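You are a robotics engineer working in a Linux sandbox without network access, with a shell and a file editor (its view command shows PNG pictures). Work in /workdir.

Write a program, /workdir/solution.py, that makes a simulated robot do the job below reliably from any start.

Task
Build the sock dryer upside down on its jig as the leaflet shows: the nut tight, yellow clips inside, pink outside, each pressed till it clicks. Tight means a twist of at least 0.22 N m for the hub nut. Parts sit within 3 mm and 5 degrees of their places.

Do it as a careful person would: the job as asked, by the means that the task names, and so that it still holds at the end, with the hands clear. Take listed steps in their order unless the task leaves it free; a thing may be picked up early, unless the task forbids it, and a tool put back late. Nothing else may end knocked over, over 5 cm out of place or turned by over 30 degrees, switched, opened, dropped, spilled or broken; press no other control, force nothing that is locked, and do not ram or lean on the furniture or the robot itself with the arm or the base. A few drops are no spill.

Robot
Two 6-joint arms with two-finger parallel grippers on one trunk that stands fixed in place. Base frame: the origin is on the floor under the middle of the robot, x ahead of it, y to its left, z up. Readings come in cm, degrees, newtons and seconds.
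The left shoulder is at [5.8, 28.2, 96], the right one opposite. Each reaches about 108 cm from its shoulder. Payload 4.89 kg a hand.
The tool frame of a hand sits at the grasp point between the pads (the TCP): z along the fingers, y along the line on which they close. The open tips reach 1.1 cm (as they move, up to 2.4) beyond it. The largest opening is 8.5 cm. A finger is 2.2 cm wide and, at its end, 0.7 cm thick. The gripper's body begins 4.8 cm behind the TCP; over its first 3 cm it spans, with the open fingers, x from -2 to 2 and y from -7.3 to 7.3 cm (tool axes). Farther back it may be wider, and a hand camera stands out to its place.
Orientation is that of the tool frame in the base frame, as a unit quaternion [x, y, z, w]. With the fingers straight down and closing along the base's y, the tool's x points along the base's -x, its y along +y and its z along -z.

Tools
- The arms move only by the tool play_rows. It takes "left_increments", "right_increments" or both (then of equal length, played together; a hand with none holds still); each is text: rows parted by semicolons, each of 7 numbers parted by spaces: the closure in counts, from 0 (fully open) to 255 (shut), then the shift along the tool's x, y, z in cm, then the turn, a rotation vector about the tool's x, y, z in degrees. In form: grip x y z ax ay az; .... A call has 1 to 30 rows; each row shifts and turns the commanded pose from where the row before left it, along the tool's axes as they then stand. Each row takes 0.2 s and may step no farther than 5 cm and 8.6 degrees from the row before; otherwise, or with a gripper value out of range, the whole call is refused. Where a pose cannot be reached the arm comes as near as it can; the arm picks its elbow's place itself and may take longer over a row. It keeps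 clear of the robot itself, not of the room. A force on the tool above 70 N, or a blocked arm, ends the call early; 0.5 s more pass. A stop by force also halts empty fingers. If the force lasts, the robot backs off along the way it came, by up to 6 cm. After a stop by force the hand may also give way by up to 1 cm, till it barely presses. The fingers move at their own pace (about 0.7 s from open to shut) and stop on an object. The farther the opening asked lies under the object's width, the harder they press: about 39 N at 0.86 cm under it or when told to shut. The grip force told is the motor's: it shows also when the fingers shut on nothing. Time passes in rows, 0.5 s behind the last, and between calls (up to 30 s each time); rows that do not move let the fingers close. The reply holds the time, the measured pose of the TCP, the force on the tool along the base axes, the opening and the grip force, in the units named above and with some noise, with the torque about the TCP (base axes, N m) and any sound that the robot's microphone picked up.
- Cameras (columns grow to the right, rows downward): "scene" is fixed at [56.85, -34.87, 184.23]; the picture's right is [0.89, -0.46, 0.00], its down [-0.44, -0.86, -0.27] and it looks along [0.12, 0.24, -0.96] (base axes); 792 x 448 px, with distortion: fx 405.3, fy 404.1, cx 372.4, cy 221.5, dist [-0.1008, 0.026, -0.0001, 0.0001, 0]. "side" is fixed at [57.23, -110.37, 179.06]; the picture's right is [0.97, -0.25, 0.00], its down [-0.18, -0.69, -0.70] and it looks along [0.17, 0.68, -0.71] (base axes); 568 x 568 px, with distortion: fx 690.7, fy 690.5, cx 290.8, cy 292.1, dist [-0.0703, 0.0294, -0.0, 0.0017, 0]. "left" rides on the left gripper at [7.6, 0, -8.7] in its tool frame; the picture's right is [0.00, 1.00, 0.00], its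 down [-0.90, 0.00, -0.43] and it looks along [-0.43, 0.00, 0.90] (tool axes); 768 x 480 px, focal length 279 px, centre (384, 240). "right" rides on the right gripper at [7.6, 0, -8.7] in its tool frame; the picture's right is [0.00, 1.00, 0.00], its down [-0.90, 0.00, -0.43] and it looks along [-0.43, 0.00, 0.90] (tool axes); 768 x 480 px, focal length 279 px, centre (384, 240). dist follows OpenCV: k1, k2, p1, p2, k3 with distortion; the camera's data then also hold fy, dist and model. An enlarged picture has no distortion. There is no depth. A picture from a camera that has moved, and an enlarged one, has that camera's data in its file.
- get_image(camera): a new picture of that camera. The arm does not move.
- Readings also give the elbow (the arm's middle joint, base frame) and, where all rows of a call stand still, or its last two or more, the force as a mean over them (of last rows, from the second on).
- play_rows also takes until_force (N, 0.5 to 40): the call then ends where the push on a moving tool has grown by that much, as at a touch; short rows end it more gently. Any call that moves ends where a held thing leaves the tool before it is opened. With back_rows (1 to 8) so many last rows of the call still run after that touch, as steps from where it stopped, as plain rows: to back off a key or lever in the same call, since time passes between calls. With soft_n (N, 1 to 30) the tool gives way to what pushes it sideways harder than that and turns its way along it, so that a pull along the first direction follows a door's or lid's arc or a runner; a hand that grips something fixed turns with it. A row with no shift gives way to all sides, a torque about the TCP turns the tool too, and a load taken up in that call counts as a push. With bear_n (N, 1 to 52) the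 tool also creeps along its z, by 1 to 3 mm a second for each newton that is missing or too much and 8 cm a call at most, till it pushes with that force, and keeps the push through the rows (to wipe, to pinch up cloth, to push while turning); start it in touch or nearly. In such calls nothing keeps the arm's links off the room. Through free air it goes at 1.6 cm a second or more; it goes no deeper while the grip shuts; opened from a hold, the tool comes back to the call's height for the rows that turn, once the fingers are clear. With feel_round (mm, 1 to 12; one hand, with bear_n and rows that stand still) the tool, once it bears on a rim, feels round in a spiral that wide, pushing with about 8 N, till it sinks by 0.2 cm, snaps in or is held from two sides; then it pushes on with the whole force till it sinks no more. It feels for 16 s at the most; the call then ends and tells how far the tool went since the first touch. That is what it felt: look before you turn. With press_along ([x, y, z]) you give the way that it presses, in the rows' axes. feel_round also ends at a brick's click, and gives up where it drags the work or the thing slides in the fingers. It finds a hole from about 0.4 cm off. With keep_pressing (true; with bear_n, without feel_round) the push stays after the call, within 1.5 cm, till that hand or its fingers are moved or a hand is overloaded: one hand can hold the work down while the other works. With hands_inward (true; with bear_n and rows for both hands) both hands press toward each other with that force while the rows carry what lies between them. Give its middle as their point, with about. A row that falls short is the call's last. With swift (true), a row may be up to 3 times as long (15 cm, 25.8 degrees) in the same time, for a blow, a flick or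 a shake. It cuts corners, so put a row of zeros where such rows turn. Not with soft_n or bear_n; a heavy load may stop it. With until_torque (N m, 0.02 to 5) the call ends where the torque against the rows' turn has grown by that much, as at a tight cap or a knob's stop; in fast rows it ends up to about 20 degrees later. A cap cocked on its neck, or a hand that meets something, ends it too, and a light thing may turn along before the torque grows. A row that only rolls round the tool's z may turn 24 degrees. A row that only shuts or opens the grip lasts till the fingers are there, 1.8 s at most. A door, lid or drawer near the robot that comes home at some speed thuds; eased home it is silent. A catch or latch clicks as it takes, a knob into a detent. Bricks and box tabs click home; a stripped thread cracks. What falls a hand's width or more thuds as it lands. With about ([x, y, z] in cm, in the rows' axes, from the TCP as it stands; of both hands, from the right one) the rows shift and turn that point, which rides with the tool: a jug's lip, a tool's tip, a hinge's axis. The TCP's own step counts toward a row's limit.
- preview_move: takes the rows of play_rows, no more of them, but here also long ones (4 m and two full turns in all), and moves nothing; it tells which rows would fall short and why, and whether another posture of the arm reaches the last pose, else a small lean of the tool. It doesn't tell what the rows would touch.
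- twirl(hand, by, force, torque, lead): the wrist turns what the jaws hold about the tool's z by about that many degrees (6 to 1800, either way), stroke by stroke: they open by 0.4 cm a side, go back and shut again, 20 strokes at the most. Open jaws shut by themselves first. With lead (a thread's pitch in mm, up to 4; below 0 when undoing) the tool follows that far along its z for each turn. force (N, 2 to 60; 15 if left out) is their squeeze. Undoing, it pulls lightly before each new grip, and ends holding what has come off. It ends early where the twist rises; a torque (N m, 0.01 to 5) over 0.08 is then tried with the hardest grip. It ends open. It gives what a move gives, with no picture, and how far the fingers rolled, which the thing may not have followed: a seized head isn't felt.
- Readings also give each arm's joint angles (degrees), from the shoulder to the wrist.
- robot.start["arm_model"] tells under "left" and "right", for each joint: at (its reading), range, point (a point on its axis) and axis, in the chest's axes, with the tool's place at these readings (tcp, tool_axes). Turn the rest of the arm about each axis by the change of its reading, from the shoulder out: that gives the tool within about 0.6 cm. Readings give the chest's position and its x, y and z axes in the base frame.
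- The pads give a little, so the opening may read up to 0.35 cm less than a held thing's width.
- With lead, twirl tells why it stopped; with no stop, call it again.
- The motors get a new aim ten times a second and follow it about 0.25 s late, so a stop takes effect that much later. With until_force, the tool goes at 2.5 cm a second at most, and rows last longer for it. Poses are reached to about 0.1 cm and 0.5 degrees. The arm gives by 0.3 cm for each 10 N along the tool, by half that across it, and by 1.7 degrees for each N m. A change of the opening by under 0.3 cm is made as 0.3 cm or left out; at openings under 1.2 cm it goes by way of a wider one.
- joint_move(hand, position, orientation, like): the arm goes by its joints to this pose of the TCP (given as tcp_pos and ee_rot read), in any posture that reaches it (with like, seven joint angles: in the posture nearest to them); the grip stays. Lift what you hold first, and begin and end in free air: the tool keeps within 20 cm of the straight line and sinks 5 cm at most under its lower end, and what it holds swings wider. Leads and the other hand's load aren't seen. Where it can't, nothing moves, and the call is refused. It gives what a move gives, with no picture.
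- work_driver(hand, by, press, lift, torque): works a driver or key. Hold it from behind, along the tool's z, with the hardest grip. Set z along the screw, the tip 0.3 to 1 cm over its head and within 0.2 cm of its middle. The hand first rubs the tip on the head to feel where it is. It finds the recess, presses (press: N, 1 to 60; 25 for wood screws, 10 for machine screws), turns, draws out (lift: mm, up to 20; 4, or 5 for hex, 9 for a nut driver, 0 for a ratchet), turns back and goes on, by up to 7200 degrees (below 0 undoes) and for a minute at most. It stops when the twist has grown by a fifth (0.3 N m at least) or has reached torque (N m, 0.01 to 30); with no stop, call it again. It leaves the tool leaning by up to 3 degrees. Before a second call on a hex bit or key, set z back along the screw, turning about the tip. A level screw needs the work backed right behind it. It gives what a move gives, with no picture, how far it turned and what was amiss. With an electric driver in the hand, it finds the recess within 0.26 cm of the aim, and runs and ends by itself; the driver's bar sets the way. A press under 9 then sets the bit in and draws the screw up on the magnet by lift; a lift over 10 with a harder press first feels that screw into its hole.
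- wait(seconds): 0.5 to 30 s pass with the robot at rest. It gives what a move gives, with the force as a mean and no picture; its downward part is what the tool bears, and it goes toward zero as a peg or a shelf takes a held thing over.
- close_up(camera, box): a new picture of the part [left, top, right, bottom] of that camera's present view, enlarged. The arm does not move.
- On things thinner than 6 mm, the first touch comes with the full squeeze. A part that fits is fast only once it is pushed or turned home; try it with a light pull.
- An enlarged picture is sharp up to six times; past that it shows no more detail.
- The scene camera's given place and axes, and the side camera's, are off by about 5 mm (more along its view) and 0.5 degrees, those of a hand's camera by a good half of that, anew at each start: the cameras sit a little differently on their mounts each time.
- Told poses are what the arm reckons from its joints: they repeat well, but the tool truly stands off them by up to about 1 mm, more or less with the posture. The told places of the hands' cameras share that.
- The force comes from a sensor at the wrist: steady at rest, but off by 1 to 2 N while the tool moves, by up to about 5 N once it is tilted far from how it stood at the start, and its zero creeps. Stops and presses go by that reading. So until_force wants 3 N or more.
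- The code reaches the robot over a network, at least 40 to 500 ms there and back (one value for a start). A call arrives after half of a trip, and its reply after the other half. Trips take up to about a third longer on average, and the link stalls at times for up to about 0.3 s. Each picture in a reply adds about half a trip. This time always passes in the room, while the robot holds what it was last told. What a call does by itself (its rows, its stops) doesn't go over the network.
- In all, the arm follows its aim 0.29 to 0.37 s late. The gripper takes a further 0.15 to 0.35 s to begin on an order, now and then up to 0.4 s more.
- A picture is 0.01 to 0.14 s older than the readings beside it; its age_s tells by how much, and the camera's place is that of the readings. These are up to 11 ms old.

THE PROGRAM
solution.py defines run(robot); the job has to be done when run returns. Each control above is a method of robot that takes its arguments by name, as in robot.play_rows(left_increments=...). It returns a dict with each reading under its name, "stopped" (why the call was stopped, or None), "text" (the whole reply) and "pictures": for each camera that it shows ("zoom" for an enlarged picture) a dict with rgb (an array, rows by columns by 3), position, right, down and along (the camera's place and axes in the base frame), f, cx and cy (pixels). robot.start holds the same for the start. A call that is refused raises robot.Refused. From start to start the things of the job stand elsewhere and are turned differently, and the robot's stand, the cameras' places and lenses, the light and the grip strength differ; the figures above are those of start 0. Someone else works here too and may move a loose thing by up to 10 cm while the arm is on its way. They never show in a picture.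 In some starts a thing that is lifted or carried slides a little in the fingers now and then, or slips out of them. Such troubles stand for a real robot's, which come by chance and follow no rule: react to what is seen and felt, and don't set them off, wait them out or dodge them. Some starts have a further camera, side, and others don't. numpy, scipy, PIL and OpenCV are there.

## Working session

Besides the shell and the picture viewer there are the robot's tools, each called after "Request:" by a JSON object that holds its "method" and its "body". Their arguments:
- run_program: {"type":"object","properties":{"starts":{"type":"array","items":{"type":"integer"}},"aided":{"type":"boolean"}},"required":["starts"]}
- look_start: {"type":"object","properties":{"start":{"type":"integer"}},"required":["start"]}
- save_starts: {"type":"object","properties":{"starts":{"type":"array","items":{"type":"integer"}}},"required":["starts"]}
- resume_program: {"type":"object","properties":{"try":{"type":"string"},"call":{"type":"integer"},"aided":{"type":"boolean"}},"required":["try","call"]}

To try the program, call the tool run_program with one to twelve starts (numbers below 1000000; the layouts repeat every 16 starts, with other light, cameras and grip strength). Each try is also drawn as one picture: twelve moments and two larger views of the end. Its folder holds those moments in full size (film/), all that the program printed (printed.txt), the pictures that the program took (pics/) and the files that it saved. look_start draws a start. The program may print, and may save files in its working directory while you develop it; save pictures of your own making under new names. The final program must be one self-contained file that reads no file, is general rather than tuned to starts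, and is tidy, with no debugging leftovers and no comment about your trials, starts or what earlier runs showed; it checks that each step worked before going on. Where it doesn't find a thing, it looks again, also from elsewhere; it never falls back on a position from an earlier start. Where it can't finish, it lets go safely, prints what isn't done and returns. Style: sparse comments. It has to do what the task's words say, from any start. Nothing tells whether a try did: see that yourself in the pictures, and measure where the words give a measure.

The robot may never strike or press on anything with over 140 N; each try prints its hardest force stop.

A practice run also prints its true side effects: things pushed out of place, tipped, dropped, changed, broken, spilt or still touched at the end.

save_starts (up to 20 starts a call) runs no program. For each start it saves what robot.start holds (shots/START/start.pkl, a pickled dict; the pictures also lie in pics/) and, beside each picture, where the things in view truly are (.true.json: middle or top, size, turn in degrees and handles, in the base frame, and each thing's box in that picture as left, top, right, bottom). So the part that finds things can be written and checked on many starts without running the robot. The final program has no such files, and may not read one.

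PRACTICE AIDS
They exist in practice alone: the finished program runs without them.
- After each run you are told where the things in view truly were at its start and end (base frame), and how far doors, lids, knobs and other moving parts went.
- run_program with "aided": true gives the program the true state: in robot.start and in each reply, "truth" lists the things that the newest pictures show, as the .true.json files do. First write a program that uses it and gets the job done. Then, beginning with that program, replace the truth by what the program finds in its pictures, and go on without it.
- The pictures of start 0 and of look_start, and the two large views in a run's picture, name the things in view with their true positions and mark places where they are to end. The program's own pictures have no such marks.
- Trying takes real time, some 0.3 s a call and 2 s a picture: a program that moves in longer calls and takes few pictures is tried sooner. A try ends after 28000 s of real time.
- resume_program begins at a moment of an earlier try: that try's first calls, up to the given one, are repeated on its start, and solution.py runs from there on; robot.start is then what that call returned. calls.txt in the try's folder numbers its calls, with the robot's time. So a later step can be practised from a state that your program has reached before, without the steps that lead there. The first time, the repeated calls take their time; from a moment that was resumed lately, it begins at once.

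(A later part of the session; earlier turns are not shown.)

```bash
cd /workdir; cat src/c_hand.py src/d_room.py src/e_world.py
```

```text
# ---------------------------------------------------------------- the robot

SHOULDER_X, SHOULDER_Y, SHOULDER_Z = 6.0, 42.0, 96.0
ARM_LENGTH, WRIST_SIDE, WRIST_AHEAD, HAND_LENGTH = 81.7, 13.4, 10.0, 24.22
ROLL_LIMIT = 168.0
FINGER_HALF, TIP_THICKNESS = 1.1, 0.7
SHUT, WIDE = 0.0, 8.5
STIFFNESS = np.array([50.0, 50.0, 18.0])  # N for each cm that the tool is held back from its aim


class Trouble(Exception):
    """A step didn't work as it should."""


def finger_reach(opening):
    return np.sqrt(32.6 - (opening / 2 - 0.6) ** 2) - 3.3


def hand_balls(opening):
    """The hand as balls (x, y, z, radius) in the tool frame."""
    inner, tip = opening / 2, finger_reach(opening)
    balls = [(0, 0, z, 4.0) for z in (-8.8, -12, -15, -18, -21)]
    balls += [(8.4, 0, -9.8, 2.2), (5.2, 0, -11, 1.6), (-4, 0, -10, 2.2)]
    for sign in (1, -1):
        balls += [(x, sign * (inner + 0.35), tip - 0.35, 0.35) for x in (-0.75, 0, 0.75)]
        balls += [(x, sign * (inner + 0.65), tip - back, 0.65) for x in (-0.5, 0.5) for back in (1.2, 2.2, 3.2)]
        balls += [(x, sign * (inner + 1.2), tip - 4.7, 1.3) for x in (-0.7, 0.7)]
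        balls += [(0, sign * (inner / 2 + 2.8), -4.6, 2.0), (0, sign * 5.2, -7, 2.1)]
    return np.array(balls, float)


def finger_corners(opening):
    """Corners of the convex pieces of the fingers and the palm, in the tool frame."""
    inner, tip = opening / 2, finger_reach(opening)
    yield [(x, y, z) for x in (-2.2, 2.2) for y in (-7.3, 7.3) for z in (-4.7, -7)]
    for sign in (1, -1):
        yield [(x, sign * (inner + y), tip - back) for x in (-1.2, 1.2)
               for y, back in ((-0.05, -0.1), (0.8, -0.1), (1.4, 0.6), (1.4, 4), (-0.05, 4))]
        yield [(x, sign * y, z) for x in (-2, 2)
               for y, z in ((inner, tip - 4), (inner + 2.5, tip - 4), (7.3, -6), (1, -6))]


def posture(side, T):
    """The reach left over, the last joint's angle and the wrist's points for a tool pose."""
    sign = 1 if side == "left" else -1
    shoulder = np.array([SHOULDER_X, sign * SHOULDER_Y, SHOULDER_Z])
    wrist = T[:3, 3] - HAND_LENGTH * T[:3, 2] - shoulder
    azimuth = np.arctan2(wrist[1], wrist[0]) + sign * np.arcsin(WRIST_SIDE / max(np.hypot(*wrist[:2]), 20))
    across = np.array([-np.sin(azimuth), np.cos(azimuth), 0.0])
    z = T[:3, 2]
    ahead = np.array([-z[2] * across[1], z[2] * across[0], z[0] * across[1] - z[1] * across[0]])
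    ahead /= np.linalg.norm(ahead)
    inner = wrist - WRIST_AHEAD * ahead
    outer = inner + sign * WRIST_SIDE * across
    roll = np.degrees(np.arctan2(T[:3, 1] @ ahead, -T[:3, 0] @ ahead))
    return ARM_LENGTH - np.linalg.norm(outer), roll, np.array([wrist, inner, outer]) + shoulder


def reaches(side, T, spare=0.7):
    left_over, roll, _ = posture(side, T)
    return left_over > spare and abs(roll) < ROLL_LIMIT


def within_reach(side, T, spare=0.3):
    """The pose, drawn toward the shoulder as far as is needed."""
    for _ in range(6):
        left_over, _, points = posture(side, T)
        if left_over >= spare:
            break
        inward = np.array([SHOULDER_X, SHOULDER_Y if side == "left" else -SHOULDER_Y, points[2, 2]]) - points[2]
        T = shifted(T, (spare - left_over + 0.05) * inward / np.linalg.norm(inward))
    return T


def line(side, start, goal, step):
    """Poses along a straight line; the last joint turns the way that its range allows."""
    swing = np.cross(start[:3, 2], goal[:3, 2])
    swing *= np.degrees(np.arccos(np.clip(start[:3, 2] @ goal[:3, 2], -1, 1))) / max(np.linalg.norm(swing), 1e-9)
    roll_from, roll_to = posture(side, start)[1], posture(side, goal)[1]

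    def between(share):
        T = within_reach(side, pose(start[:3, 3] + share * (goal[:3, 3] - start[:3, 3]),
                                    rot(share * swing) @ start[:3, :3]), 0.1)
        missing = roll_from + share * (roll_to - roll_from) - posture(side, T)[1]
        return T @ pose(turn=(0, 0, missing))

    count = max(1, int(np.ceil(distance(start, goal) / step)), int(abs(roll_to - roll_from) / 30))
    while True:
        poses = [between((k + 1) / count) for k in range(count - 1)] + [goal]
        pairs = list(zip([start] + poses, poses))
        turns = [np.linalg.norm(turn_between(a, b)) for a, b in pairs]
        if max(turns) < 8.3 and max(distance(a, b) for a, b in pairs) < 4.9:
            return poses
        if count > 500:
            raise Trouble("no smooth way for the hand")
        count = max(count + 1, int(sum(turns) / 8.3))


class Hand:
    def __init__(self, robot, side):
        self.robot, self.side = robot, side
        self.sign = 1 if side == "left" else -1
        self.rest = tool((40, 38 * self.sign, 104))
        self.opening = WIDE
        self.part = self.held = self.jig = None
        self.correction = np.eye(4)
        self.heard, self.free_force = "", np.zeros(3)
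        self.read(robot.start)
        view = View(robot.start["pictures"][side])
        self.focal, self.centre = view.focal[0], view.centre + 0.5
        self.mounts = [inv(self.pose) @ view.told]

    def read(self, reply):
        self.pose = pose(reply[self.side + "_tcp_pos"],
                         Rotation.from_quat(reply[self.side + "_ee_rot"]).as_matrix())
        self.force = np.array(reply[self.side + "_wrist_force"], float)
        self.torque = np.array(reply[self.side + "_ft_torque"], float)
        self.width = reply[self.side + "_gripper_width"]
        self.stopped, self.text = reply.get("stopped"), reply["text"]
        self.heard += " ".join(line for line in self.text.splitlines() if line.startswith("heard"))

    def wait(self):
        self.read(self.robot.wait(seconds=0.5))

    def play(self, poses, **options):
        """Goes through the poses, one row each. Returns False if the move was stopped."""
        counts = int(round(np.clip(255 * (1 - self.opening / 8.53), 0, 255)))
        rows, last = [], self.pose
        for T in poses:
            step = np.concatenate([apply(inv(last), T[:3, 3]), turn_between(last, T)])
            rows.append(" ".join([str(counts)] + [f"{value:.4f}" for value in step]))
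            last = T
        for first in range(0, len(rows), 30):
            self.read(self.robot.play_rows(**{self.side + "_increments": ";".join(rows[first:first + 30])}, **options))
            if self.stopped:
                return False
        return True

    def move(self, *goals, step=4.0, settle=0, **options):
        poses, last = [], self.pose
        for goal in goals:
            poses += [last] * bool(poses) + line(self.side, last, goal, step)
            last = goal
        return self.play(poses + [last] * settle, **options)

    def rise(self, height, **options):
        return self.move(within_reach(self.side, raised(self.pose, height), 0.1), **options)

    def is_empty(self):
        return self.width < 0.5

    def push(self):
        """The force on the tool, less what it read in free air."""
        return self.force - self.free_force

    def ease(self):
        """Takes the push off."""
        self.play([shifted(self.pose, 0.9 * self.push() / STIFFNESS)] * 2)

    def set_opening(self, opening):
        self.opening = opening
        self.play([self.pose] * 2)

    def look(self, at=None, size=None):
        """A picture from the hand's camera; with `at`, enlarged to about `size` cm around that point."""
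        if size is None:
            picture = self.robot.get_image(camera=self.side)["pictures"][self.side]
        else:
            local = apply(inv(self.pose @ self.mount() @ self.correction), at)
            half = np.clip(0.5 * size * self.focal / local[2] * np.array([1.6, 1.0]), (64, 40), self.centre)
            middle = np.clip(self.centre + self.focal * local[:2] / local[2], half, 2 * self.centre - half)
            box = [int(v) for v in np.concatenate([middle - half, middle + half])]
            picture = self.robot.close_up(camera=self.side, box=box)["pictures"]["zoom"]
        view = View(picture, self.correction)
        self.mounts.append(inv(self.pose) @ view.told)
        self.pose = view.told @ inv(self.mount())
        for corners in finger_corners(self.width):
            view.hide(apply(self.pose, corners))
        return view

    def mount(self):
        turn = Rotation.from_matrix([T[:3, :3] for T in self.mounts]).mean().as_matrix()
        return pose(np.median([T[:3, 3] for T in self.mounts], 0), turn)


# ---------------------------------------------------------------- keeping clear

def box(T, middle, half, radius=0.0):
    """A box in the frame T, grown sideways by a radius."""
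    return T @ pose(middle), half, radius


def slab(T, half, top, radius=0.0):
    return box(T, (0, 0, top - 2), (*half, 2), radius)


# A clip lying along x on a level top: on one of its flat faces, or on one of its levers.
LYING = [flat(0, 0, height) @ pose(turn=(0, pitch, 0)) @ flat(0, 0, 0, roll)
         for height, pitch, rolls in ((CLIP_HALF, 90, (90, -90)), (1.22, 97.3, (0, 180))) for roll in rolls]


class Part:
    """An arm, the nut or a clip (kind "yellow" or "pink"); `spoke` tells where it is built in."""

    def __init__(self, kind, place):
        self.kind, self.pose, self.spoke, self.fallen = kind, place, None, False

    def middle(self):
        return apply(self.pose, {"arm": (ARM_MIDDLE, 0, 0.7), "nut": (0, 0, 1.2)}.get(self.kind, (0, 0, 3.4)))

    def corners(self, margin):
        if self.kind == "arm":
            corners = [(x, y, z) for x in (ARM_START, ARM_END) for y in (-ARM_HALF, ARM_HALF) for z in (0, COLLAR_TOP)]
        elif self.kind == "nut":
            corners = rings((NUT_RADIUS, 0), (NUT_RADIUS, NUT_FLANGE), (KNOB_RADIUS, NUT_TOP))
        else:
            corners = [(i * half, k * CLIP_HALF, z) for half, z in ((0.4, 0), *CLIP_OUTLINE) for i in (1, -1) for k in (1, -1)]
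        return (np.array(corners)[:, None] + margin * np.vstack([np.eye(3), -np.eye(3)])).reshape(-1, 3)

    def resting(self):
        """How the part would best be laid on the table, its middle over the origin."""
        if self.kind in SOCKET_AT:
            return flat(-CLIP_TOP / 2, 0, 0) @ max(LYING, key=lambda T: T[2, :3] @ self.pose[2, :3])
        return flat(-ARM_MIDDLE * (self.kind == "arm"), 0, 0)

    def boxes(self):
        if self.kind == "arm":
            return [box(self.pose, (ARM_MIDDLE, 0, 0.7), (ARM_END - ARM_MIDDLE, ARM_HALF, 0.7))]
        if self.kind == "nut":
            return [box(self.pose, (0, 0, top / 2), (0, 0, top / 2), radius)
                    for top, radius in ((NUT_FLANGE, NUT_RADIUS), (NUT_TOP, KNOB_RADIUS))]
        return [box(self.pose, (0, 0, 3.9), (0.9, CLIP_HALF, 2.9))]

    def balls(self):
        if self.kind == "arm":
            return np.array([(x, 0, 0.7, 0.75) for x in np.linspace(0, 13, 14)])
        if self.kind == "nut":
            return np.array([(*at, 0.4) for at in rings((2.9, 0.4), count=16) + rings((1.5, 0.4), count=8)])
        return np.array([(0, 0, 0.3, 0.3)] + [(0, 0, z, 0.9) for z in (2, 3.3, 4.6, 5.9)])


def placed(T, balls):
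    return np.column_stack([apply(T, balls[:, :3]), balls[:, 3]])


class Room:
    def __init__(self, boxes):
        self.turns = np.array([T[:3, :3] for T, _, _ in boxes])
        self.middles = np.array([T[:3, 3] for T, _, _ in boxes])
        self.halves = np.array([half for _, half, _ in boxes], float)
        self.radii = np.array([radius for _, _, radius in boxes])

    def gap(self, balls):
        local = (balls[None, :, :3] - self.middles[:, None]) @ self.turns
        x, y, z = np.moveaxis(np.abs(local) - self.halves[:, None], -1, 0)
        side = np.hypot(np.maximum(x, 0), np.maximum(y, 0)) + np.minimum(np.maximum(x, y), 0) - self.radii[:, None]
        away = np.hypot(np.maximum(side, 0), np.maximum(z, 0)) + np.minimum(np.maximum(side, z), 0)
        return float((away - balls[:, 3]).min())

    def clearance(self, side, T, balls):
        """The gap round a tool pose, for balls in the tool frame and the wrist."""
        wrist = np.column_stack([posture(side, T)[2], np.full(3, 6.5)])
        return self.gap(np.vstack([placed(T, balls), wrist]))

    def route(self, side, start, goal, balls, margin=1.2):
        """Waypoints of a low way that keeps clear."""
        ends = [self.clearance(side, T, balls) for T in (start, goal)]
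        level, best = max(start[2, 3], goal[2, 3]), (-np.inf, None)
        for lift, back in ((0, 0), (1.5, 0), (3, 0), (5, 0), (8, 0), (3, 8), (8, 8), (12, 0), (8, 16), (16, 16)):
            tops = [within_reach(side, shifted(T, (-back, 0, level + lift - T[2, 3]))) for T in (start, goal)]
            stops = [start] + [T for T, end in zip(tops, (start, goal)) if distance(T, end) > 0.3] + [goal]
            spare = np.inf
            for a, b in zip(stops, stops[1:]):
                for T in line(side, a, b, 1.2):
                    need = min(margin, *(gap - 0.15 + 0.1 * np.hypot(*(T - end)[:2, 3])
                                         for gap, end in zip(ends, (start, goal))))
                    spare = min(spare, self.clearance(side, T, balls) - need)
            if spare >= 0:
                return stops[1:]
            best = max(best, (spare, stops[1:]), key=lambda entry: entry[0])
        if best[0] < -margin / 2:
            raise Trouble("no clear way for the hand")
        return best[1]


# ---------------------------------------------------------------- grips

HOVER = {"arm": 3.0, "nut": 3.5, "yellow": 4.8, "pink": 4.8}
OPENING = {"arm": 2.4, "nut": 5.2, "yellow": 2.8, "pink": 2.8}
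HELD_WIDTH = {"arm": 2 * ARM_HALF, "nut": 2 * KNOB_RADIUS, "yellow": 2 * CLIP_HALF, "pink": 2 * CLIP_HALF}


def fingertips(kind):
    tip = finger_reach(HELD_WIDTH[kind])
    return [(i * FINGER_HALF, k * (OPENING[kind] / 2 + TIP_THICKNESS), tip) for i in (1, -1) for k in (1, -1)]


def pinch(x, floor, kind, yaw, tilt, roll=0.0):
    """A grip at x on a part's axis, with the lowest corner of the fingertips at the height `floor`."""
    T = tool((0, 0, 0), yaw, tilt, roll)
    contact = apply(T, (0, 0, finger_reach(HELD_WIDTH[kind]) - 0.6))
    return shifted(T, (x - contact[0], -contact[1], floor - apply(T, fingertips(kind))[:, 2].min()))


def grips(kind):
    """Tool poses in a part's frame, each with a cost that grows the less plain the grip is."""
    if kind == "arm":
        return [(abs(tilt) / 10 + abs(roll) / 2 + extra + (yaw == 180) * 0.8, pinch(x, 0.15, kind, yaw, tilt, roll))
                for x, extra in ((4.0, 0), (9.7, 1), (6.0, 1), (2.8, 1.5), (12.5, 2.5)) for yaw in (0, 180)
                for tilt in (0, 10, -10, 20, -20, 30, -30, 40, -40) for roll in (0, 6, -6, 12, -12, 18, -18)]
    if kind == "nut":
        return [(tilt / 5, pinch(0, NUT_FLANGE + 0.15, kind, yaw, tilt))
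                for yaw in range(0, 360, 15) for tilt in (0, 10, 20, 30, 38, 45)]
    standing = [(abs(tilt - 10) / 8 + (tilt < 0), tool((0, 0, 5.8), yaw, tilt)) for yaw in (0, 180) for tilt in range(-35, 36, 5)]
    return standing + [(5 + extra + abs(tilt) / 30 + abs(roll) / 5, inv(T) @ pinch(x, 0.3, kind, yaw, tilt, roll))
                       for T in LYING for x, extra in ((4.0, 0), (2.8, 1), (5.8, 1.5)) for yaw in (0, 180)
                       for tilt in (0, 15, -15, 30, -30, 42, 50, 57) for roll in (0, 12, -12)]


def firm(kind, grip):
    """Whether a grip will do for turning the nut or pressing a clip home."""
    if kind in SOCKET_AT:
        return abs(grip[1, 1]) > 0.99 and grip[2, 2] < -0.77 and grip[2, 3] > 5
    return kind == "arm" or grip[2, 2] < -0.995


GRIPS = {kind: sorted(grips(kind), key=lambda entry: entry[0]) for kind in OPENING}


# ---------------------------------------------------------------- what lies where, and plans

class World:
    def __init__(self):
        self.jig = self.leaflet = None
        self.blocks, self.parts = [], []

    def of_kind(self, kind):
        return [part for part in self.parts if part.kind == kind]

    def loose(self, kind):
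        return [part for part in self.parts if part.kind == kind and part.spoke is None]

    def built(self, kind):
        return {part.spoke: part for part in self.parts if part.kind == kind and part.spoke is not None}

    def room(self, without=None):
        """The table counts as a little lower than it is, as fingertips must come close to it."""
        boxes = [slab(self.jig, (60, 120), -0.85),
                 slab(self.jig, (0, 0), HUB_TOP, HUB_RADIUS), slab(self.jig, (0, 0), STUD_TOP, STUD_RADIUS),
                 slab(self.jig @ flat(6.7, 0, 0), (0.4, 1.2), 1.9), slab(self.jig @ flat(6, 0, 0), (2.5, HOOK_WIRE), 1.5)]
        boxes += [slab(self.jig @ flat(HOOK_MIDDLE, 0, 0, yaw) @ flat(HOOK_RADIUS, 0, 0), (HOOK_WIRE, 0.8), 1.5)
                  for yaw in range(-160, 100, 32)]
        for spoke in SPOKES[:3]:
            boxes += [slab(self.jig @ flat(0, 0, 0, spoke - 30), (PLATE_HALF, PLATE_HALF / np.sqrt(3)), PLATE_TOP),
                      slab(self.jig @ flat(0, 0, 0, spoke), (16.2, 0.68), RIB_TOP)]
        boxes += [slab(block, BLOCK_HALF, BLOCK_TOP) for block in self.blocks]
        if self.leaflet is not None:
            boxes += [box(self.leaflet @ pose(turn=(0, LEAFLET_LEAN, 0)), (4, 0, LEAFLET_LENGTH / 2),
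                          (4, LEAFLET_HALF, LEAFLET_LENGTH / 2 + 0.5), 0.6)]
        return Room(boxes + [piece for part in self.parts if part is not without for piece in part.boxes()])

    def seats(self, kind, jig, spoke):
        """The poses in which a part is in its place."""
        if kind == "arm":
            return [jig @ flat(0, 0, 0, spoke) @ flat(PIN_CIRCLE, 0, RIB_TOP)]
        if kind == "nut":
            return [jig @ flat(0, 0, RIB_TOP + ARM_TOP, yaw) for yaw in range(0, 360, 30)]
        arm = jig @ inv(self.jig) @ self.built("arm")[spoke].pose
        return [arm @ flat(SOCKET_AT[kind], 0, COLLAR_TOP - PEG_LENGTH, yaw) for yaw in (0, 180)]

    def holes(self):
        return [block @ flat(x, y, BLOCK_TOP - PEG_LENGTH) for block in self.blocks for x, y in BLOCK_HOLES]

    def free_holes(self, part):
        """Holes and sockets in which a clip can stand for a new grip."""
        places = [hole @ flat(0, 0, 0, yaw) for hole in self.holes() for yaw in range(0, 360, 45 if part.fallen else 180)]
        if not part.fallen:
            places += [seat for spoke in self.built("arm") for seat in self.seats(part.kind, self.jig, spoke)]
        room = self.room(without=part)
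        return [place for place in places if room.gap(placed(place, part.balls()[1:]) + (0, 0, 0.8, 0)) > 0.5]

    def free_table(self, part, resting):
        """Places on the table where a part can be put down with room round it."""
        room, found = self.room(without=part), []
        for x in np.arange(-14, 8, 3.5):
            for y in np.arange(-49, 50, 3.5):
                for yaw in range(0, 360, 90):
                    place = self.jig @ flat(x, y, 0, yaw) @ resting
                    balls = placed(place, part.balls())
                    if apply(inv(self.jig), balls[:, :3])[:, 0].min() > -18 and room.gap(balls + (0, 0, 2.1, 2.0)) > 0.4:
                        found.append(place)
        return found


def awkwardness(room, side, T, kind):
    """The cost of gripping or letting go at a tool pose; endless where that can't be done."""
    if T[2, 2] > -0.45 or not reaches(side, T) or not reaches(side, raised(T, HOVER[kind]), 0.3):
        return np.inf
    if apply(T, fingertips(kind))[:, 2].min() < TABLE + 0.05:
        return np.inf
    gap = room.clearance(side, T, hand_balls(OPENING[kind]))
    return np.inf if gap < 0.15 else 6 * max(0.0, 0.7 - gap) + max(0.0, 1.5 - gap) / 2


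def goal_costs(room, side, kind, grip, goals):
    """What each of the goals (pairs of a pose and a spoke, or None for a stand) costs with a grip."""
    for place, spoke in goals:
        yield awkwardness(room, side, place @ grip, kind) if spoke is None or firm(kind, grip) else np.inf


def best_goal(room, side, part, grip, goals):
    costs = [cost + distance(place @ grip, part.pose @ grip) / 15
             for cost, (place, _) in zip(goal_costs(room, side, part.kind, grip, goals), goals)]
    return (min(costs), goals[int(np.argmin(costs))]) if goals else (np.inf, None)


def best_grip(room, side, part, goals, limit=np.inf):
    """The cost, the grip and the goal for moving a part in one go."""
    best = (limit, None, None)
    for cost, grip in GRIPS[part.kind]:
        if cost >= best[0] or cost >= 5 and part.kind in SOCKET_AT and not part.fallen:
            break
        cost += awkwardness(room, side, part.pose @ grip, part.kind)
        if cost < best[0]:
            more, goal = best_goal(room, side, part, grip, goals)
            if cost + more < best[0]:
                best = (cost + more, grip, goal)
    return best


def stepping_stones(room, part, places, goals):
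    """Those of the places from which one of the hands can take a part on to one of the goals."""
    usable = [(side, grip) for side in ("left", "right") for cost, grip in GRIPS[part.kind]
              if (cost <= 3 or part.kind in SOCKET_AT) and any(more < 4.5 for more in goal_costs(room, side, part.kind, grip, goals))]
    found = []
    for place in sorted(places, key=lambda place: distance(place, part.pose)):
        if len(found) < 40 and any(awkwardness(room, side, place @ grip, part.kind) < 4.5 for side, grip in usable):
            found.append((place, None))
    return found
```

```bash
cd /workdir; cat src/f_look.py src/dev_rec.py
```

```text
# ---------------------------------------------------------------- moving about and finding things

class Lookout(World):
    def __init__(self, robot):
        super().__init__()
        self.robot = robot
        self.hands = [Hand(robot, "left"), Hand(robot, "right")]
        self.scene_shift, self.overview = np.eye(4), None
        self.empty_places, self.last_seen = [], {}

    def travel(self, hand, goal, margin=1.2):
        for _ in range(2):
            balls = hand_balls(max(hand.opening, hand.width))
            if hand.part:
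                balls = np.vstack([balls, placed(hand.held, hand.part.balls())])
            stops = [goal] if self.jig is None else self.room(hand.part).route(hand.side, hand.pose, goal, balls, margin)
            if not hand.move(*stops, settle=1):
                raise Trouble(f"the {hand.side} hand was stopped on its way")
            if distance(hand.pose, goal) < 1 and np.linalg.norm(turn_between(hand.pose, goal)) < 3:
                return
        raise Trouble(f"the {hand.side} hand fell short")

    def park(self, hand):
        if distance(hand.pose, hand.rest) > 1:
            self.travel(hand, hand.rest, 2.5)

    def go(self, hand, goal):
        """Goes by a clear way, with the other hand at rest."""
        for other in self.hands:
            if other is not hand:
                self.park(other)
        self.travel(hand, goal)

    def nearest_hand(self, point):
        return self.hands[int(point[1] < 0)]

    def look_at(self, hand, point, size=None, aside=(3.4, 0)):
        """Brings the hand's camera over a point, as far as the arm reaches, and takes a picture."""
        yaw = np.degrees(np.arctan2(point[1] - hand.sign * SHOULDER_Y, point[0] - SHOULDER_X))
        room = self.room()
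        for tilt, away in ((0, 15), (15, 15), (30, 15), (40, 20), (45, 28), (50, 38)):
            T = tool((0, 0, 0), yaw, tilt)
            T = shifted(T, point - apply(T, (*aside, away)))
            if reaches(hand.side, T) and room.clearance(hand.side, T, hand_balls(hand.width)) > 2:
                self.go(hand, T)
                return hand.look(point, size)
        raise Trouble("no place to look from")

    def scene(self, at=None, size=None):
        """A picture from the scene camera; with `at`, enlarged to about `size` cm around that point."""
        for hand in self.hands:
            self.park(hand)
        if at is None:
            self.overview = view = View(self.robot.get_image(camera="scene")["pictures"]["scene"])
        else:
            corners = self.overview.project(at + np.array(rings((size / 2, 0))))
            box = np.clip([corners.min(0), corners.max(0)], 0, self.overview.size).astype(int)
            view = View(self.robot.close_up(camera="scene", box=box.ravel().tolist())["pictures"]["zoom"])
        view.camera = self.scene_shift @ view.told
        return view

    def find_fixtures(self):
        view = self.scene()
        jigs = search_jig(view)
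        if not jigs:
            raise Trouble("the jig isn't in sight")
        seen, _ = fit_pose([view], JIG_EDGES, jigs[0], reaches=COARSE)
        self.jig = seen
        fits = [fit_pose([view], LEAFLET_EDGES, place, reaches=(2, 1, 0.6, 0.3)) for place in search_leaflet(view)
                if distance(place, self.jig) < 55]
        leaflet, fit = max(fits, key=lambda entry: entry[1].share(), default=(None, None))
        self.leaflet = leaflet if fit and fit.share() > 0.55 else None
        for hand in self.hands:
            self.calibrate(hand)
        self.jig = self.hands[0].jig
        self.scene_shift = self.jig @ inv(seen)
        if self.leaflet is not None:
            self.leaflet = self.scene_shift @ self.leaflet
        view.camera = self.scene_shift @ view.told
        fits = [fit_pose([view], BLOCK_EDGES, place, reaches=COARSE) for place in search_blocks(view)
                if distance(place, self.jig) > PLATE_HALF]
        self.blocks = [place for place, fit in fits if fit.share() > 0.4]
        dbg("fixtures", self.jig[:3, 3], self.leaflet is not None and (self.leaflet[:2, 3], yaw_of(self.leaflet)), [(b[:2, 3], yaw_of(b)) for b in self.blocks])
        self.list_parts(view)

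    def calibrate(self, hand):
        """Finds how the hand's camera sits, and where the jig is for this hand, from four sides."""
        hub, views = self.jig[:3, 3], []
        over = hub + (-3, 4 * hand.sign, 16)
        for T in (tool(over, 100 * hand.sign), tool(over), tool(over, -100 * hand.sign),
                  tool(hub + (3, -2 * hand.sign, 13), -25 * hand.sign, 25)):
            self.go(hand, within_reach(hand.side, T))
            views.append(hand.look())
        items = [(view, JIG_EDGES, lambda x, view=view: inv(view.told @ pose(x[:3], x[3:6])) @ self.jig @ flat(x[6], x[7], 0, x[8]))
                 for view in views]
        fit = Fit(items, np.zeros(9), [0.4] * 6 + [2, 2, 3], (2.5, 1.2, 0.6, 0.3, 0.15, 0.08))
        dbg("calib", fit.x, fit.share(), fit.share(OUTLINE), fit.share(SLOT), fit.share(PIN))
        if fit.share() < 0.5:
            raise Trouble("the jig doesn't look as it should")
        hand.correction = pose(fit.x[:3], fit.x[3:6])
        hand.jig = self.jig @ flat(fit.x[6], fit.x[7], 0, fit.x[8])

    def on_leaflet(self, view, point):
        if self.leaflet is None:
            return False
        board = inv(self.leaflet @ pose(turn=(0, LEAFLET_LEAN, 0)))
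        eye, at = apply(board, [view.camera[:3, 3], point])
        _, y, z = eye + (at - eye) * eye[0] / (eye[0] - at[0])
        return at[0] > 0 and abs(y) < LEAFLET_HALF and 0 < z < LEAFLET_LENGTH

    def list_parts(self, view):
        """Adds what lies loose and isn't listed, the likeliest first."""
        found = []
        for score, place in search_arms(view):
            place, fit = fit_pose([view], ARM_EDGES, place, reaches=COARSE[1:])
            found.append((score + fit.share(OUTLINE, END), Part("arm", place)))
        for score, place in search_nuts(view)[:12]:
            place, fit = fit_pose([view], NUT_EDGES, place, reaches=COARSE[:3])
            found.append((2 * fit.share(), Part("nut", place)))
        for place in self.holes():
            found += [(1 + clip_shows(view, place, kind), Part(kind, place)) for kind in SOCKET_AT]
        for score, part in sorted(found, key=lambda entry: -entry[0]):
            taken = [other.middle() for other in self.parts if other.kind == part.kind] + self.empty_places
            if score > 1.3 and len(self.of_kind(part.kind)) < COUNT[part.kind] and not self.on_leaflet(view, part.middle()) \
                    and all(np.linalg.norm((point - part.middle())[:2]) > 1.5 for point in taken):
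                self.parts.append(part)
                dbg("  listed", part.kind, part.middle(), yaw_of(part.pose), score) if part.kind in ("arm", "nut") else 0

    def hide_parts(self, view, kinds, but=None, margin=0.2):
        for part in self.parts:
            place = next((hand.pose @ hand.held for hand in self.hands if hand.part is part), part.pose)
            corners = apply(place, part.corners(margin))
            if part.kind in kinds and part is not but and apply(inv(view.camera), corners)[:, 2].min() > 2:
                view.hide(corners)
        return view

    def lose(self, part):
        self.parts.remove(part)
        self.last_seen[part.kind] = part.middle()
        return Trouble(f"the {NAME[part.kind]} isn't where it was")

    def locate(self, part):
        """Looks at a loose arm or nut from close by."""
        view = self.look_at(self.nearest_hand(part.middle()), part.middle(), 24)
        region = dict(middle=part.middle(), half=(14, 14))
        if part.kind == "arm":
            guesses = [place @ flat(ARM_MIDDLE, 0, 0, turn) @ flat(-ARM_MIDDLE, 0, 0)
                       for _, place in search_arms(view, **region) for turn in (0, 180)]
        else:
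            guesses = [place for _, place in search_nuts(view, **region)]
        fits = [fit_pose([view], part_edges(part.kind), place, reaches=COARSE[1:] + (0.08,)) for place in guesses
                if np.linalg.norm(Part(part.kind, place).middle() - part.middle()) < 2.5]
        place, fit = max(fits, key=lambda entry: entry[1].share(), default=(None, None))
        dbg("locate", part.kind, [(p[:2, 3], round(yaw_of(p)), [round(f.share(t), 2) for t in (OUTLINE, END, HOLE, BORE)]) for p, f in fits])
        if not fit or fit.share() < 0.5:
            self.empty_places.append(part.middle())
            raise self.lose(part)
        part.pose = place

    def inspect(self, kind, spot):
        """Looks from three sides for a part that may lie anyhow."""
        hand = self.nearest_hand(spot)
        views = [self.hide_parts(self.look_at(hand, spot, 20, aside), {kind, *SOCKET_AT}) for aside in ((9, 0), (2, 8), (2, -8))]
        place, fit = best_fit(views, kind, rough_poses(views, kind, spot), (1, 1, 1, 15, 15, 15),
                              lambda guess: pose(Part(kind, guess).middle()))
        dbg("inspect", kind, spot, fit and (place[:3], fit.share(), len(fit.good), truth_of(self.robot, kind, place)))
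        if fit and fit.share() > 0.5:
            self.parts.append(Part(kind, place))
            self.parts[-1].fallen = True
            return True
        return False

    def find_again(self, kind):
        """Looks for a missing part where it was last, then in the scene picture, then all over the table."""
        last = self.last_seen.pop(kind, None)
        places = [] if last is None else [np.array([*last[:2], TABLE])]
        tried = []
        for place in places + [None] + [apply(self.jig, (x, y, 0)) for y in (0, 28, -28, 50, -50) for x in (-10, 12)]:
            view = self.scene() if place is None else self.look_at(self.nearest_hand(place), place)
            spots = search_spots(self.hide_parts(view, {kind}, margin=0.7), kind)
            spots = [spot for spot in spots if not self.on_leaflet(view, spot) and spot[0] < self.jig[0, 3] + 32]
            dbg("spots", kind, place, spots)
            for spot in spots[:3]:
                if all(np.linalg.norm(spot - other) > 3 for other in tried):
                    tried.append(spot)
                    if self.inspect(kind, spot):
                        return
        raise Trouble(f"no {NAME[kind]} in sight")

    def measure(self, hand, part, reaches=FINE):
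        """Makes sure of a resting part from where the hand is."""
        view = hand.look(part.middle(), 14 if part.kind == "arm" else 9)
        if part.fallen:
            self.hide_parts(view, {part.kind, *SOCKET_AT}, but=part)
        standing = part.kind in SOCKET_AT and not part.fallen
        place, fit = fit_pose([view], part_edges(part.kind, PEG if standing else None), part.pose,
                              (0.3, 0.3, 0.02, 1, 1, 2) if standing else LEVEL, reaches, pose(part.middle()))
        dbg("measure", part.kind, fit.x, fit.share(), len(fit.good), truth_of(self.robot, part.kind, place))
        if fit.share() < 0.42:
            raise self.lose(part)
        part.pose = place

    def measure_held(self, hand, views):
        """Finds how the part sits in the fingers."""
        part, place = hand.part, hand.pose @ hand.held
        contact = hand.pose @ pose((0, 0, finger_reach(hand.width) - 0.6))
        frame = contact if part.kind in SOCKET_AT else pose(contact[:3, 3], place[:3, :3])
        spread = {"arm": (0.4, 0.06, 0.1, 1.5, 3, 0.7), "nut": (0.3, 0.3, 0.05, 1, 1, 0.05)}.get(part.kind, (0.1, 0.06, 0.08, 0.4, 2, 0.5))
        place, fit = fit_pose(views, part_edges(part.kind), place, spread, frame=frame)
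        dbg("held", part.kind, fit.x, fit.share(), len(fit.good), truth_of(self.robot, part.kind, place))
        if fit.share() < 0.4:
            raise Trouble(f"the {NAME[part.kind]} isn't in the hand as it should be")
        hand.held = inv(hand.pose) @ place

    def measure_jig(self, hand, views):
        edges = JIG_EDGES if len(self.built("arm")) < 6 else JIG_EDGES[JIG_EDGES[:, 18] == OUTLINE]
        jig, fit = fit_pose(views, edges, hand.jig, (0.2, 0.2, 0.02, 0.05, 0.05, 0.3))
        dbg("jig", fit.x, [round(fit.share(t), 2) for t in (OUTLINE, RIB, SLOT, PIN)])
        return jig

    def measure_hole(self, hand, views, place):
        """Finds a socket by its arm, or a hole by its block."""
        bases = [(np.linalg.norm(arm.middle() - place[:3, 3]), arm.pose, arm) for arm in self.built("arm").values()]
        _, base, arm = min(bases + [(distance(block, place), block, None) for block in self.blocks], key=lambda entry: entry[0])
        edges, spread = (ARM_EDGES, (0.12, 0.12, 0.02, 0.05, 0.05, 2)) if arm else (BLOCK_EDGES, LEVEL)
        guess = hand.jig @ inv(self.jig) @ base
        found, fit = fit_pose(views, edges, guess, spread, (0.8,) + FINE)
        dbg("base", fit.x, [round(fit.share(t), 2) for t in (OUTLINE, END, BORE)], len(fit.good))
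        if fit.share() < 0.3:
            return place
        if arm:
            arm.pose = self.jig @ inv(hand.jig) @ found
        return found @ inv(guess) @ place

    def measure_dryer(self):
        """The hub's turn on the jig, and how far each arm is turned off its slot."""
        view = self.hide_parts(self.scene(self.jig[:3, 3], 36), SOCKET_AT)
        jig, _ = fit_pose([view], JIG_EDGES[JIG_EDGES[:, 18] == OUTLINE], self.jig, (0.3, 0.3, 0.3, 0.05, 0.05, 0.3))
        view.camera = self.jig @ inv(jig) @ view.camera
        local = inv(view.camera) @ self.jig

        def hub(x):
            return flat(x[0], x[1], 0, x[2])

        def arm(x, k):
            return self.seats("arm", hub(x), SPOKES[k])[0] @ flat(0, 0, 0, x[3 + k])

        sides = ARM_EDGES[(ARM_EDGES[:, 0] > 2.2) & (ARM_EDGES[:, 18] != BORE)]
        items = [(view, HOOK_EDGES, lambda x: local @ hub(x)),
                 (view, NUT_EDGES, lambda x: local @ self.seats("nut", hub(x), 0)[0])]
        items += [(view, sides, lambda x, k=k: local @ arm(x, k)) for k in range(6)]
        fit = Fit(items, np.zeros(9), [0.2, 0.2, 2] + [3] * 6, (0.8,) + FINE)
        dbg("dryer", fit.x, np.array([fit.good[fit.owners == k].mean() for k in range(8)]), (inv(self.jig) @ jig)[:3, 3])
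        if fit.share() < 0.4:
            raise Trouble("the dryer doesn't look as it should")
        for k, spoke in enumerate(SPOKES):
            self.built("arm")[spoke].pose = self.jig @ arm(fit.x, k)
            for kind in SOCKET_AT:
                clip = self.built(kind)[spoke]
                clip.pose = self.seats(kind, self.jig, spoke)[0]
                if clip_shows(view, clip.pose, kind) < 0.3:
                    raise self.lose(clip)
        return fit.x[2], dict(zip(SPOKES, fit.x[3:]))

import pickle, time, traceback
np.set_printoptions(suppress=True, linewidth=200, precision=3)
_log = open('log.txt', 'w')
def dbg(*a):
    _log.write(' '.join(str(round(float(v), 3)) if isinstance(v, (float, np.floating)) else str(v) for v in a) + '\n'); _log.flush()
class Rec:
    def __init__(s, robot):
        s._r = robot; s.start = robot.start; s.Refused = robot.Refused; s.log = []; s.n = 0
    def __getattr__(s, n):
        f = getattr(s._r, n)
        def g(**k):
            r = f(**k); s.n += 1
            s.log.append((n, k, {a: b for a, b in r.items()}))
            if 'truth' in r: s.truth = r['truth']
            extra = [l for l in r['text'].split('\n') if not l.startswith(('left_', 'right_', 'chest', 't: ', 'taken', 'truth')) and 'joints allow' not in l and 'times; it has' not in l]
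            h = 'left' if 'left_increments' in k or k.get('hand') == 'left' else 'right'
            if 't' in r:
                dbg('   #%d' % s.n, n[:5], h[0], 't', r['t'], r[h + '_tcp_pos'], 'F', r[h + '_wrist_force'], 'M', r[h + '_ft_torque'], 'w', r[h + '_gripper_width'], r[h + '_grasp_force'], {a: b for a, b in k.items() if 'incr' not in a and a != 'hand'} or '', extra or '')
            else: dbg('   #%d' % s.n, n, k.get('camera'))
            return r
        return g
    def save(s): pickle.dump((s.start, s.log), open('log.pkl', 'wb'))
def truth_of(robot, kind, T):
    tr = getattr(robot, '__dict__', {}).get('truth')
    if not tr: return ''
    things = tr['things'] if isinstance(tr, dict) else tr
    mid = Part(kind, T).middle()
    c = [x for x in things if kind in x['name']]
    if not c: return 'T:none'
    x = min(c, key=lambda x: np.linalg.norm(mid - x['centre']))
    return 'T:est-true %s yaw %.1f tilt %.1f/%s' % ((mid - x['centre']).round(2), wrap(2 * (yaw_of(T) - x['yaw'])) / 2, lean_of(T), x['tilt'])
def checkpoint(job):
    import copy
    r = job.robot; job.robot = None
    for h in job.hands: h.robot = None
    d = {k: v for k, v in job.__dict__.items() if k not in ('hands', 'parts', 'overview')}
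    d['parts'] = [dict(p.__dict__) for p in job.parts]
    d['hands'] = [{**h.__dict__, 'part': job.parts.index(h.part) if h.part else None} for h in job.hands]
    pickle.dump(d, open('state_%d.pkl' % r.n, 'wb'))
    job.robot = r
    for h in job.hands: h.robot = r
    dbg('checkpoint', r.n)
def restore(robot, blob):
    import base64
    d = pickle.loads(base64.b64decode(blob)); job = Job.__new__(Job); job.last_seen = {}; job.overview = None; job.__dict__.update(d); job.straight = False; job.robot = robot
    job.parts = []
    for x in d['parts']:
        p = Part.__new__(Part); p.fallen = False; p.__dict__.update(x); job.parts.append(p)
    job.hands = []
    for x in d['hands']:
        h = Hand.__new__(Hand); h.__dict__.update(x); h.robot = robot; h.part = None if x['part'] is None else job.parts[x['part']]; job.hands.append(h)
    for h in job.hands: h.read(robot.start)
    job.overview = View(robot.get_image(camera='scene')['pictures']['scene']); job.overview.camera = job.scene_shift @ job.overview.told
    return job
def run(robot):
    robot = Rec(robot)
    try: main(robot)
    except SystemExit: print('exit')
    except Exception: dbg(traceback.format_exc()); print(traceback.format_exc()[-300:])
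    robot.save()
```

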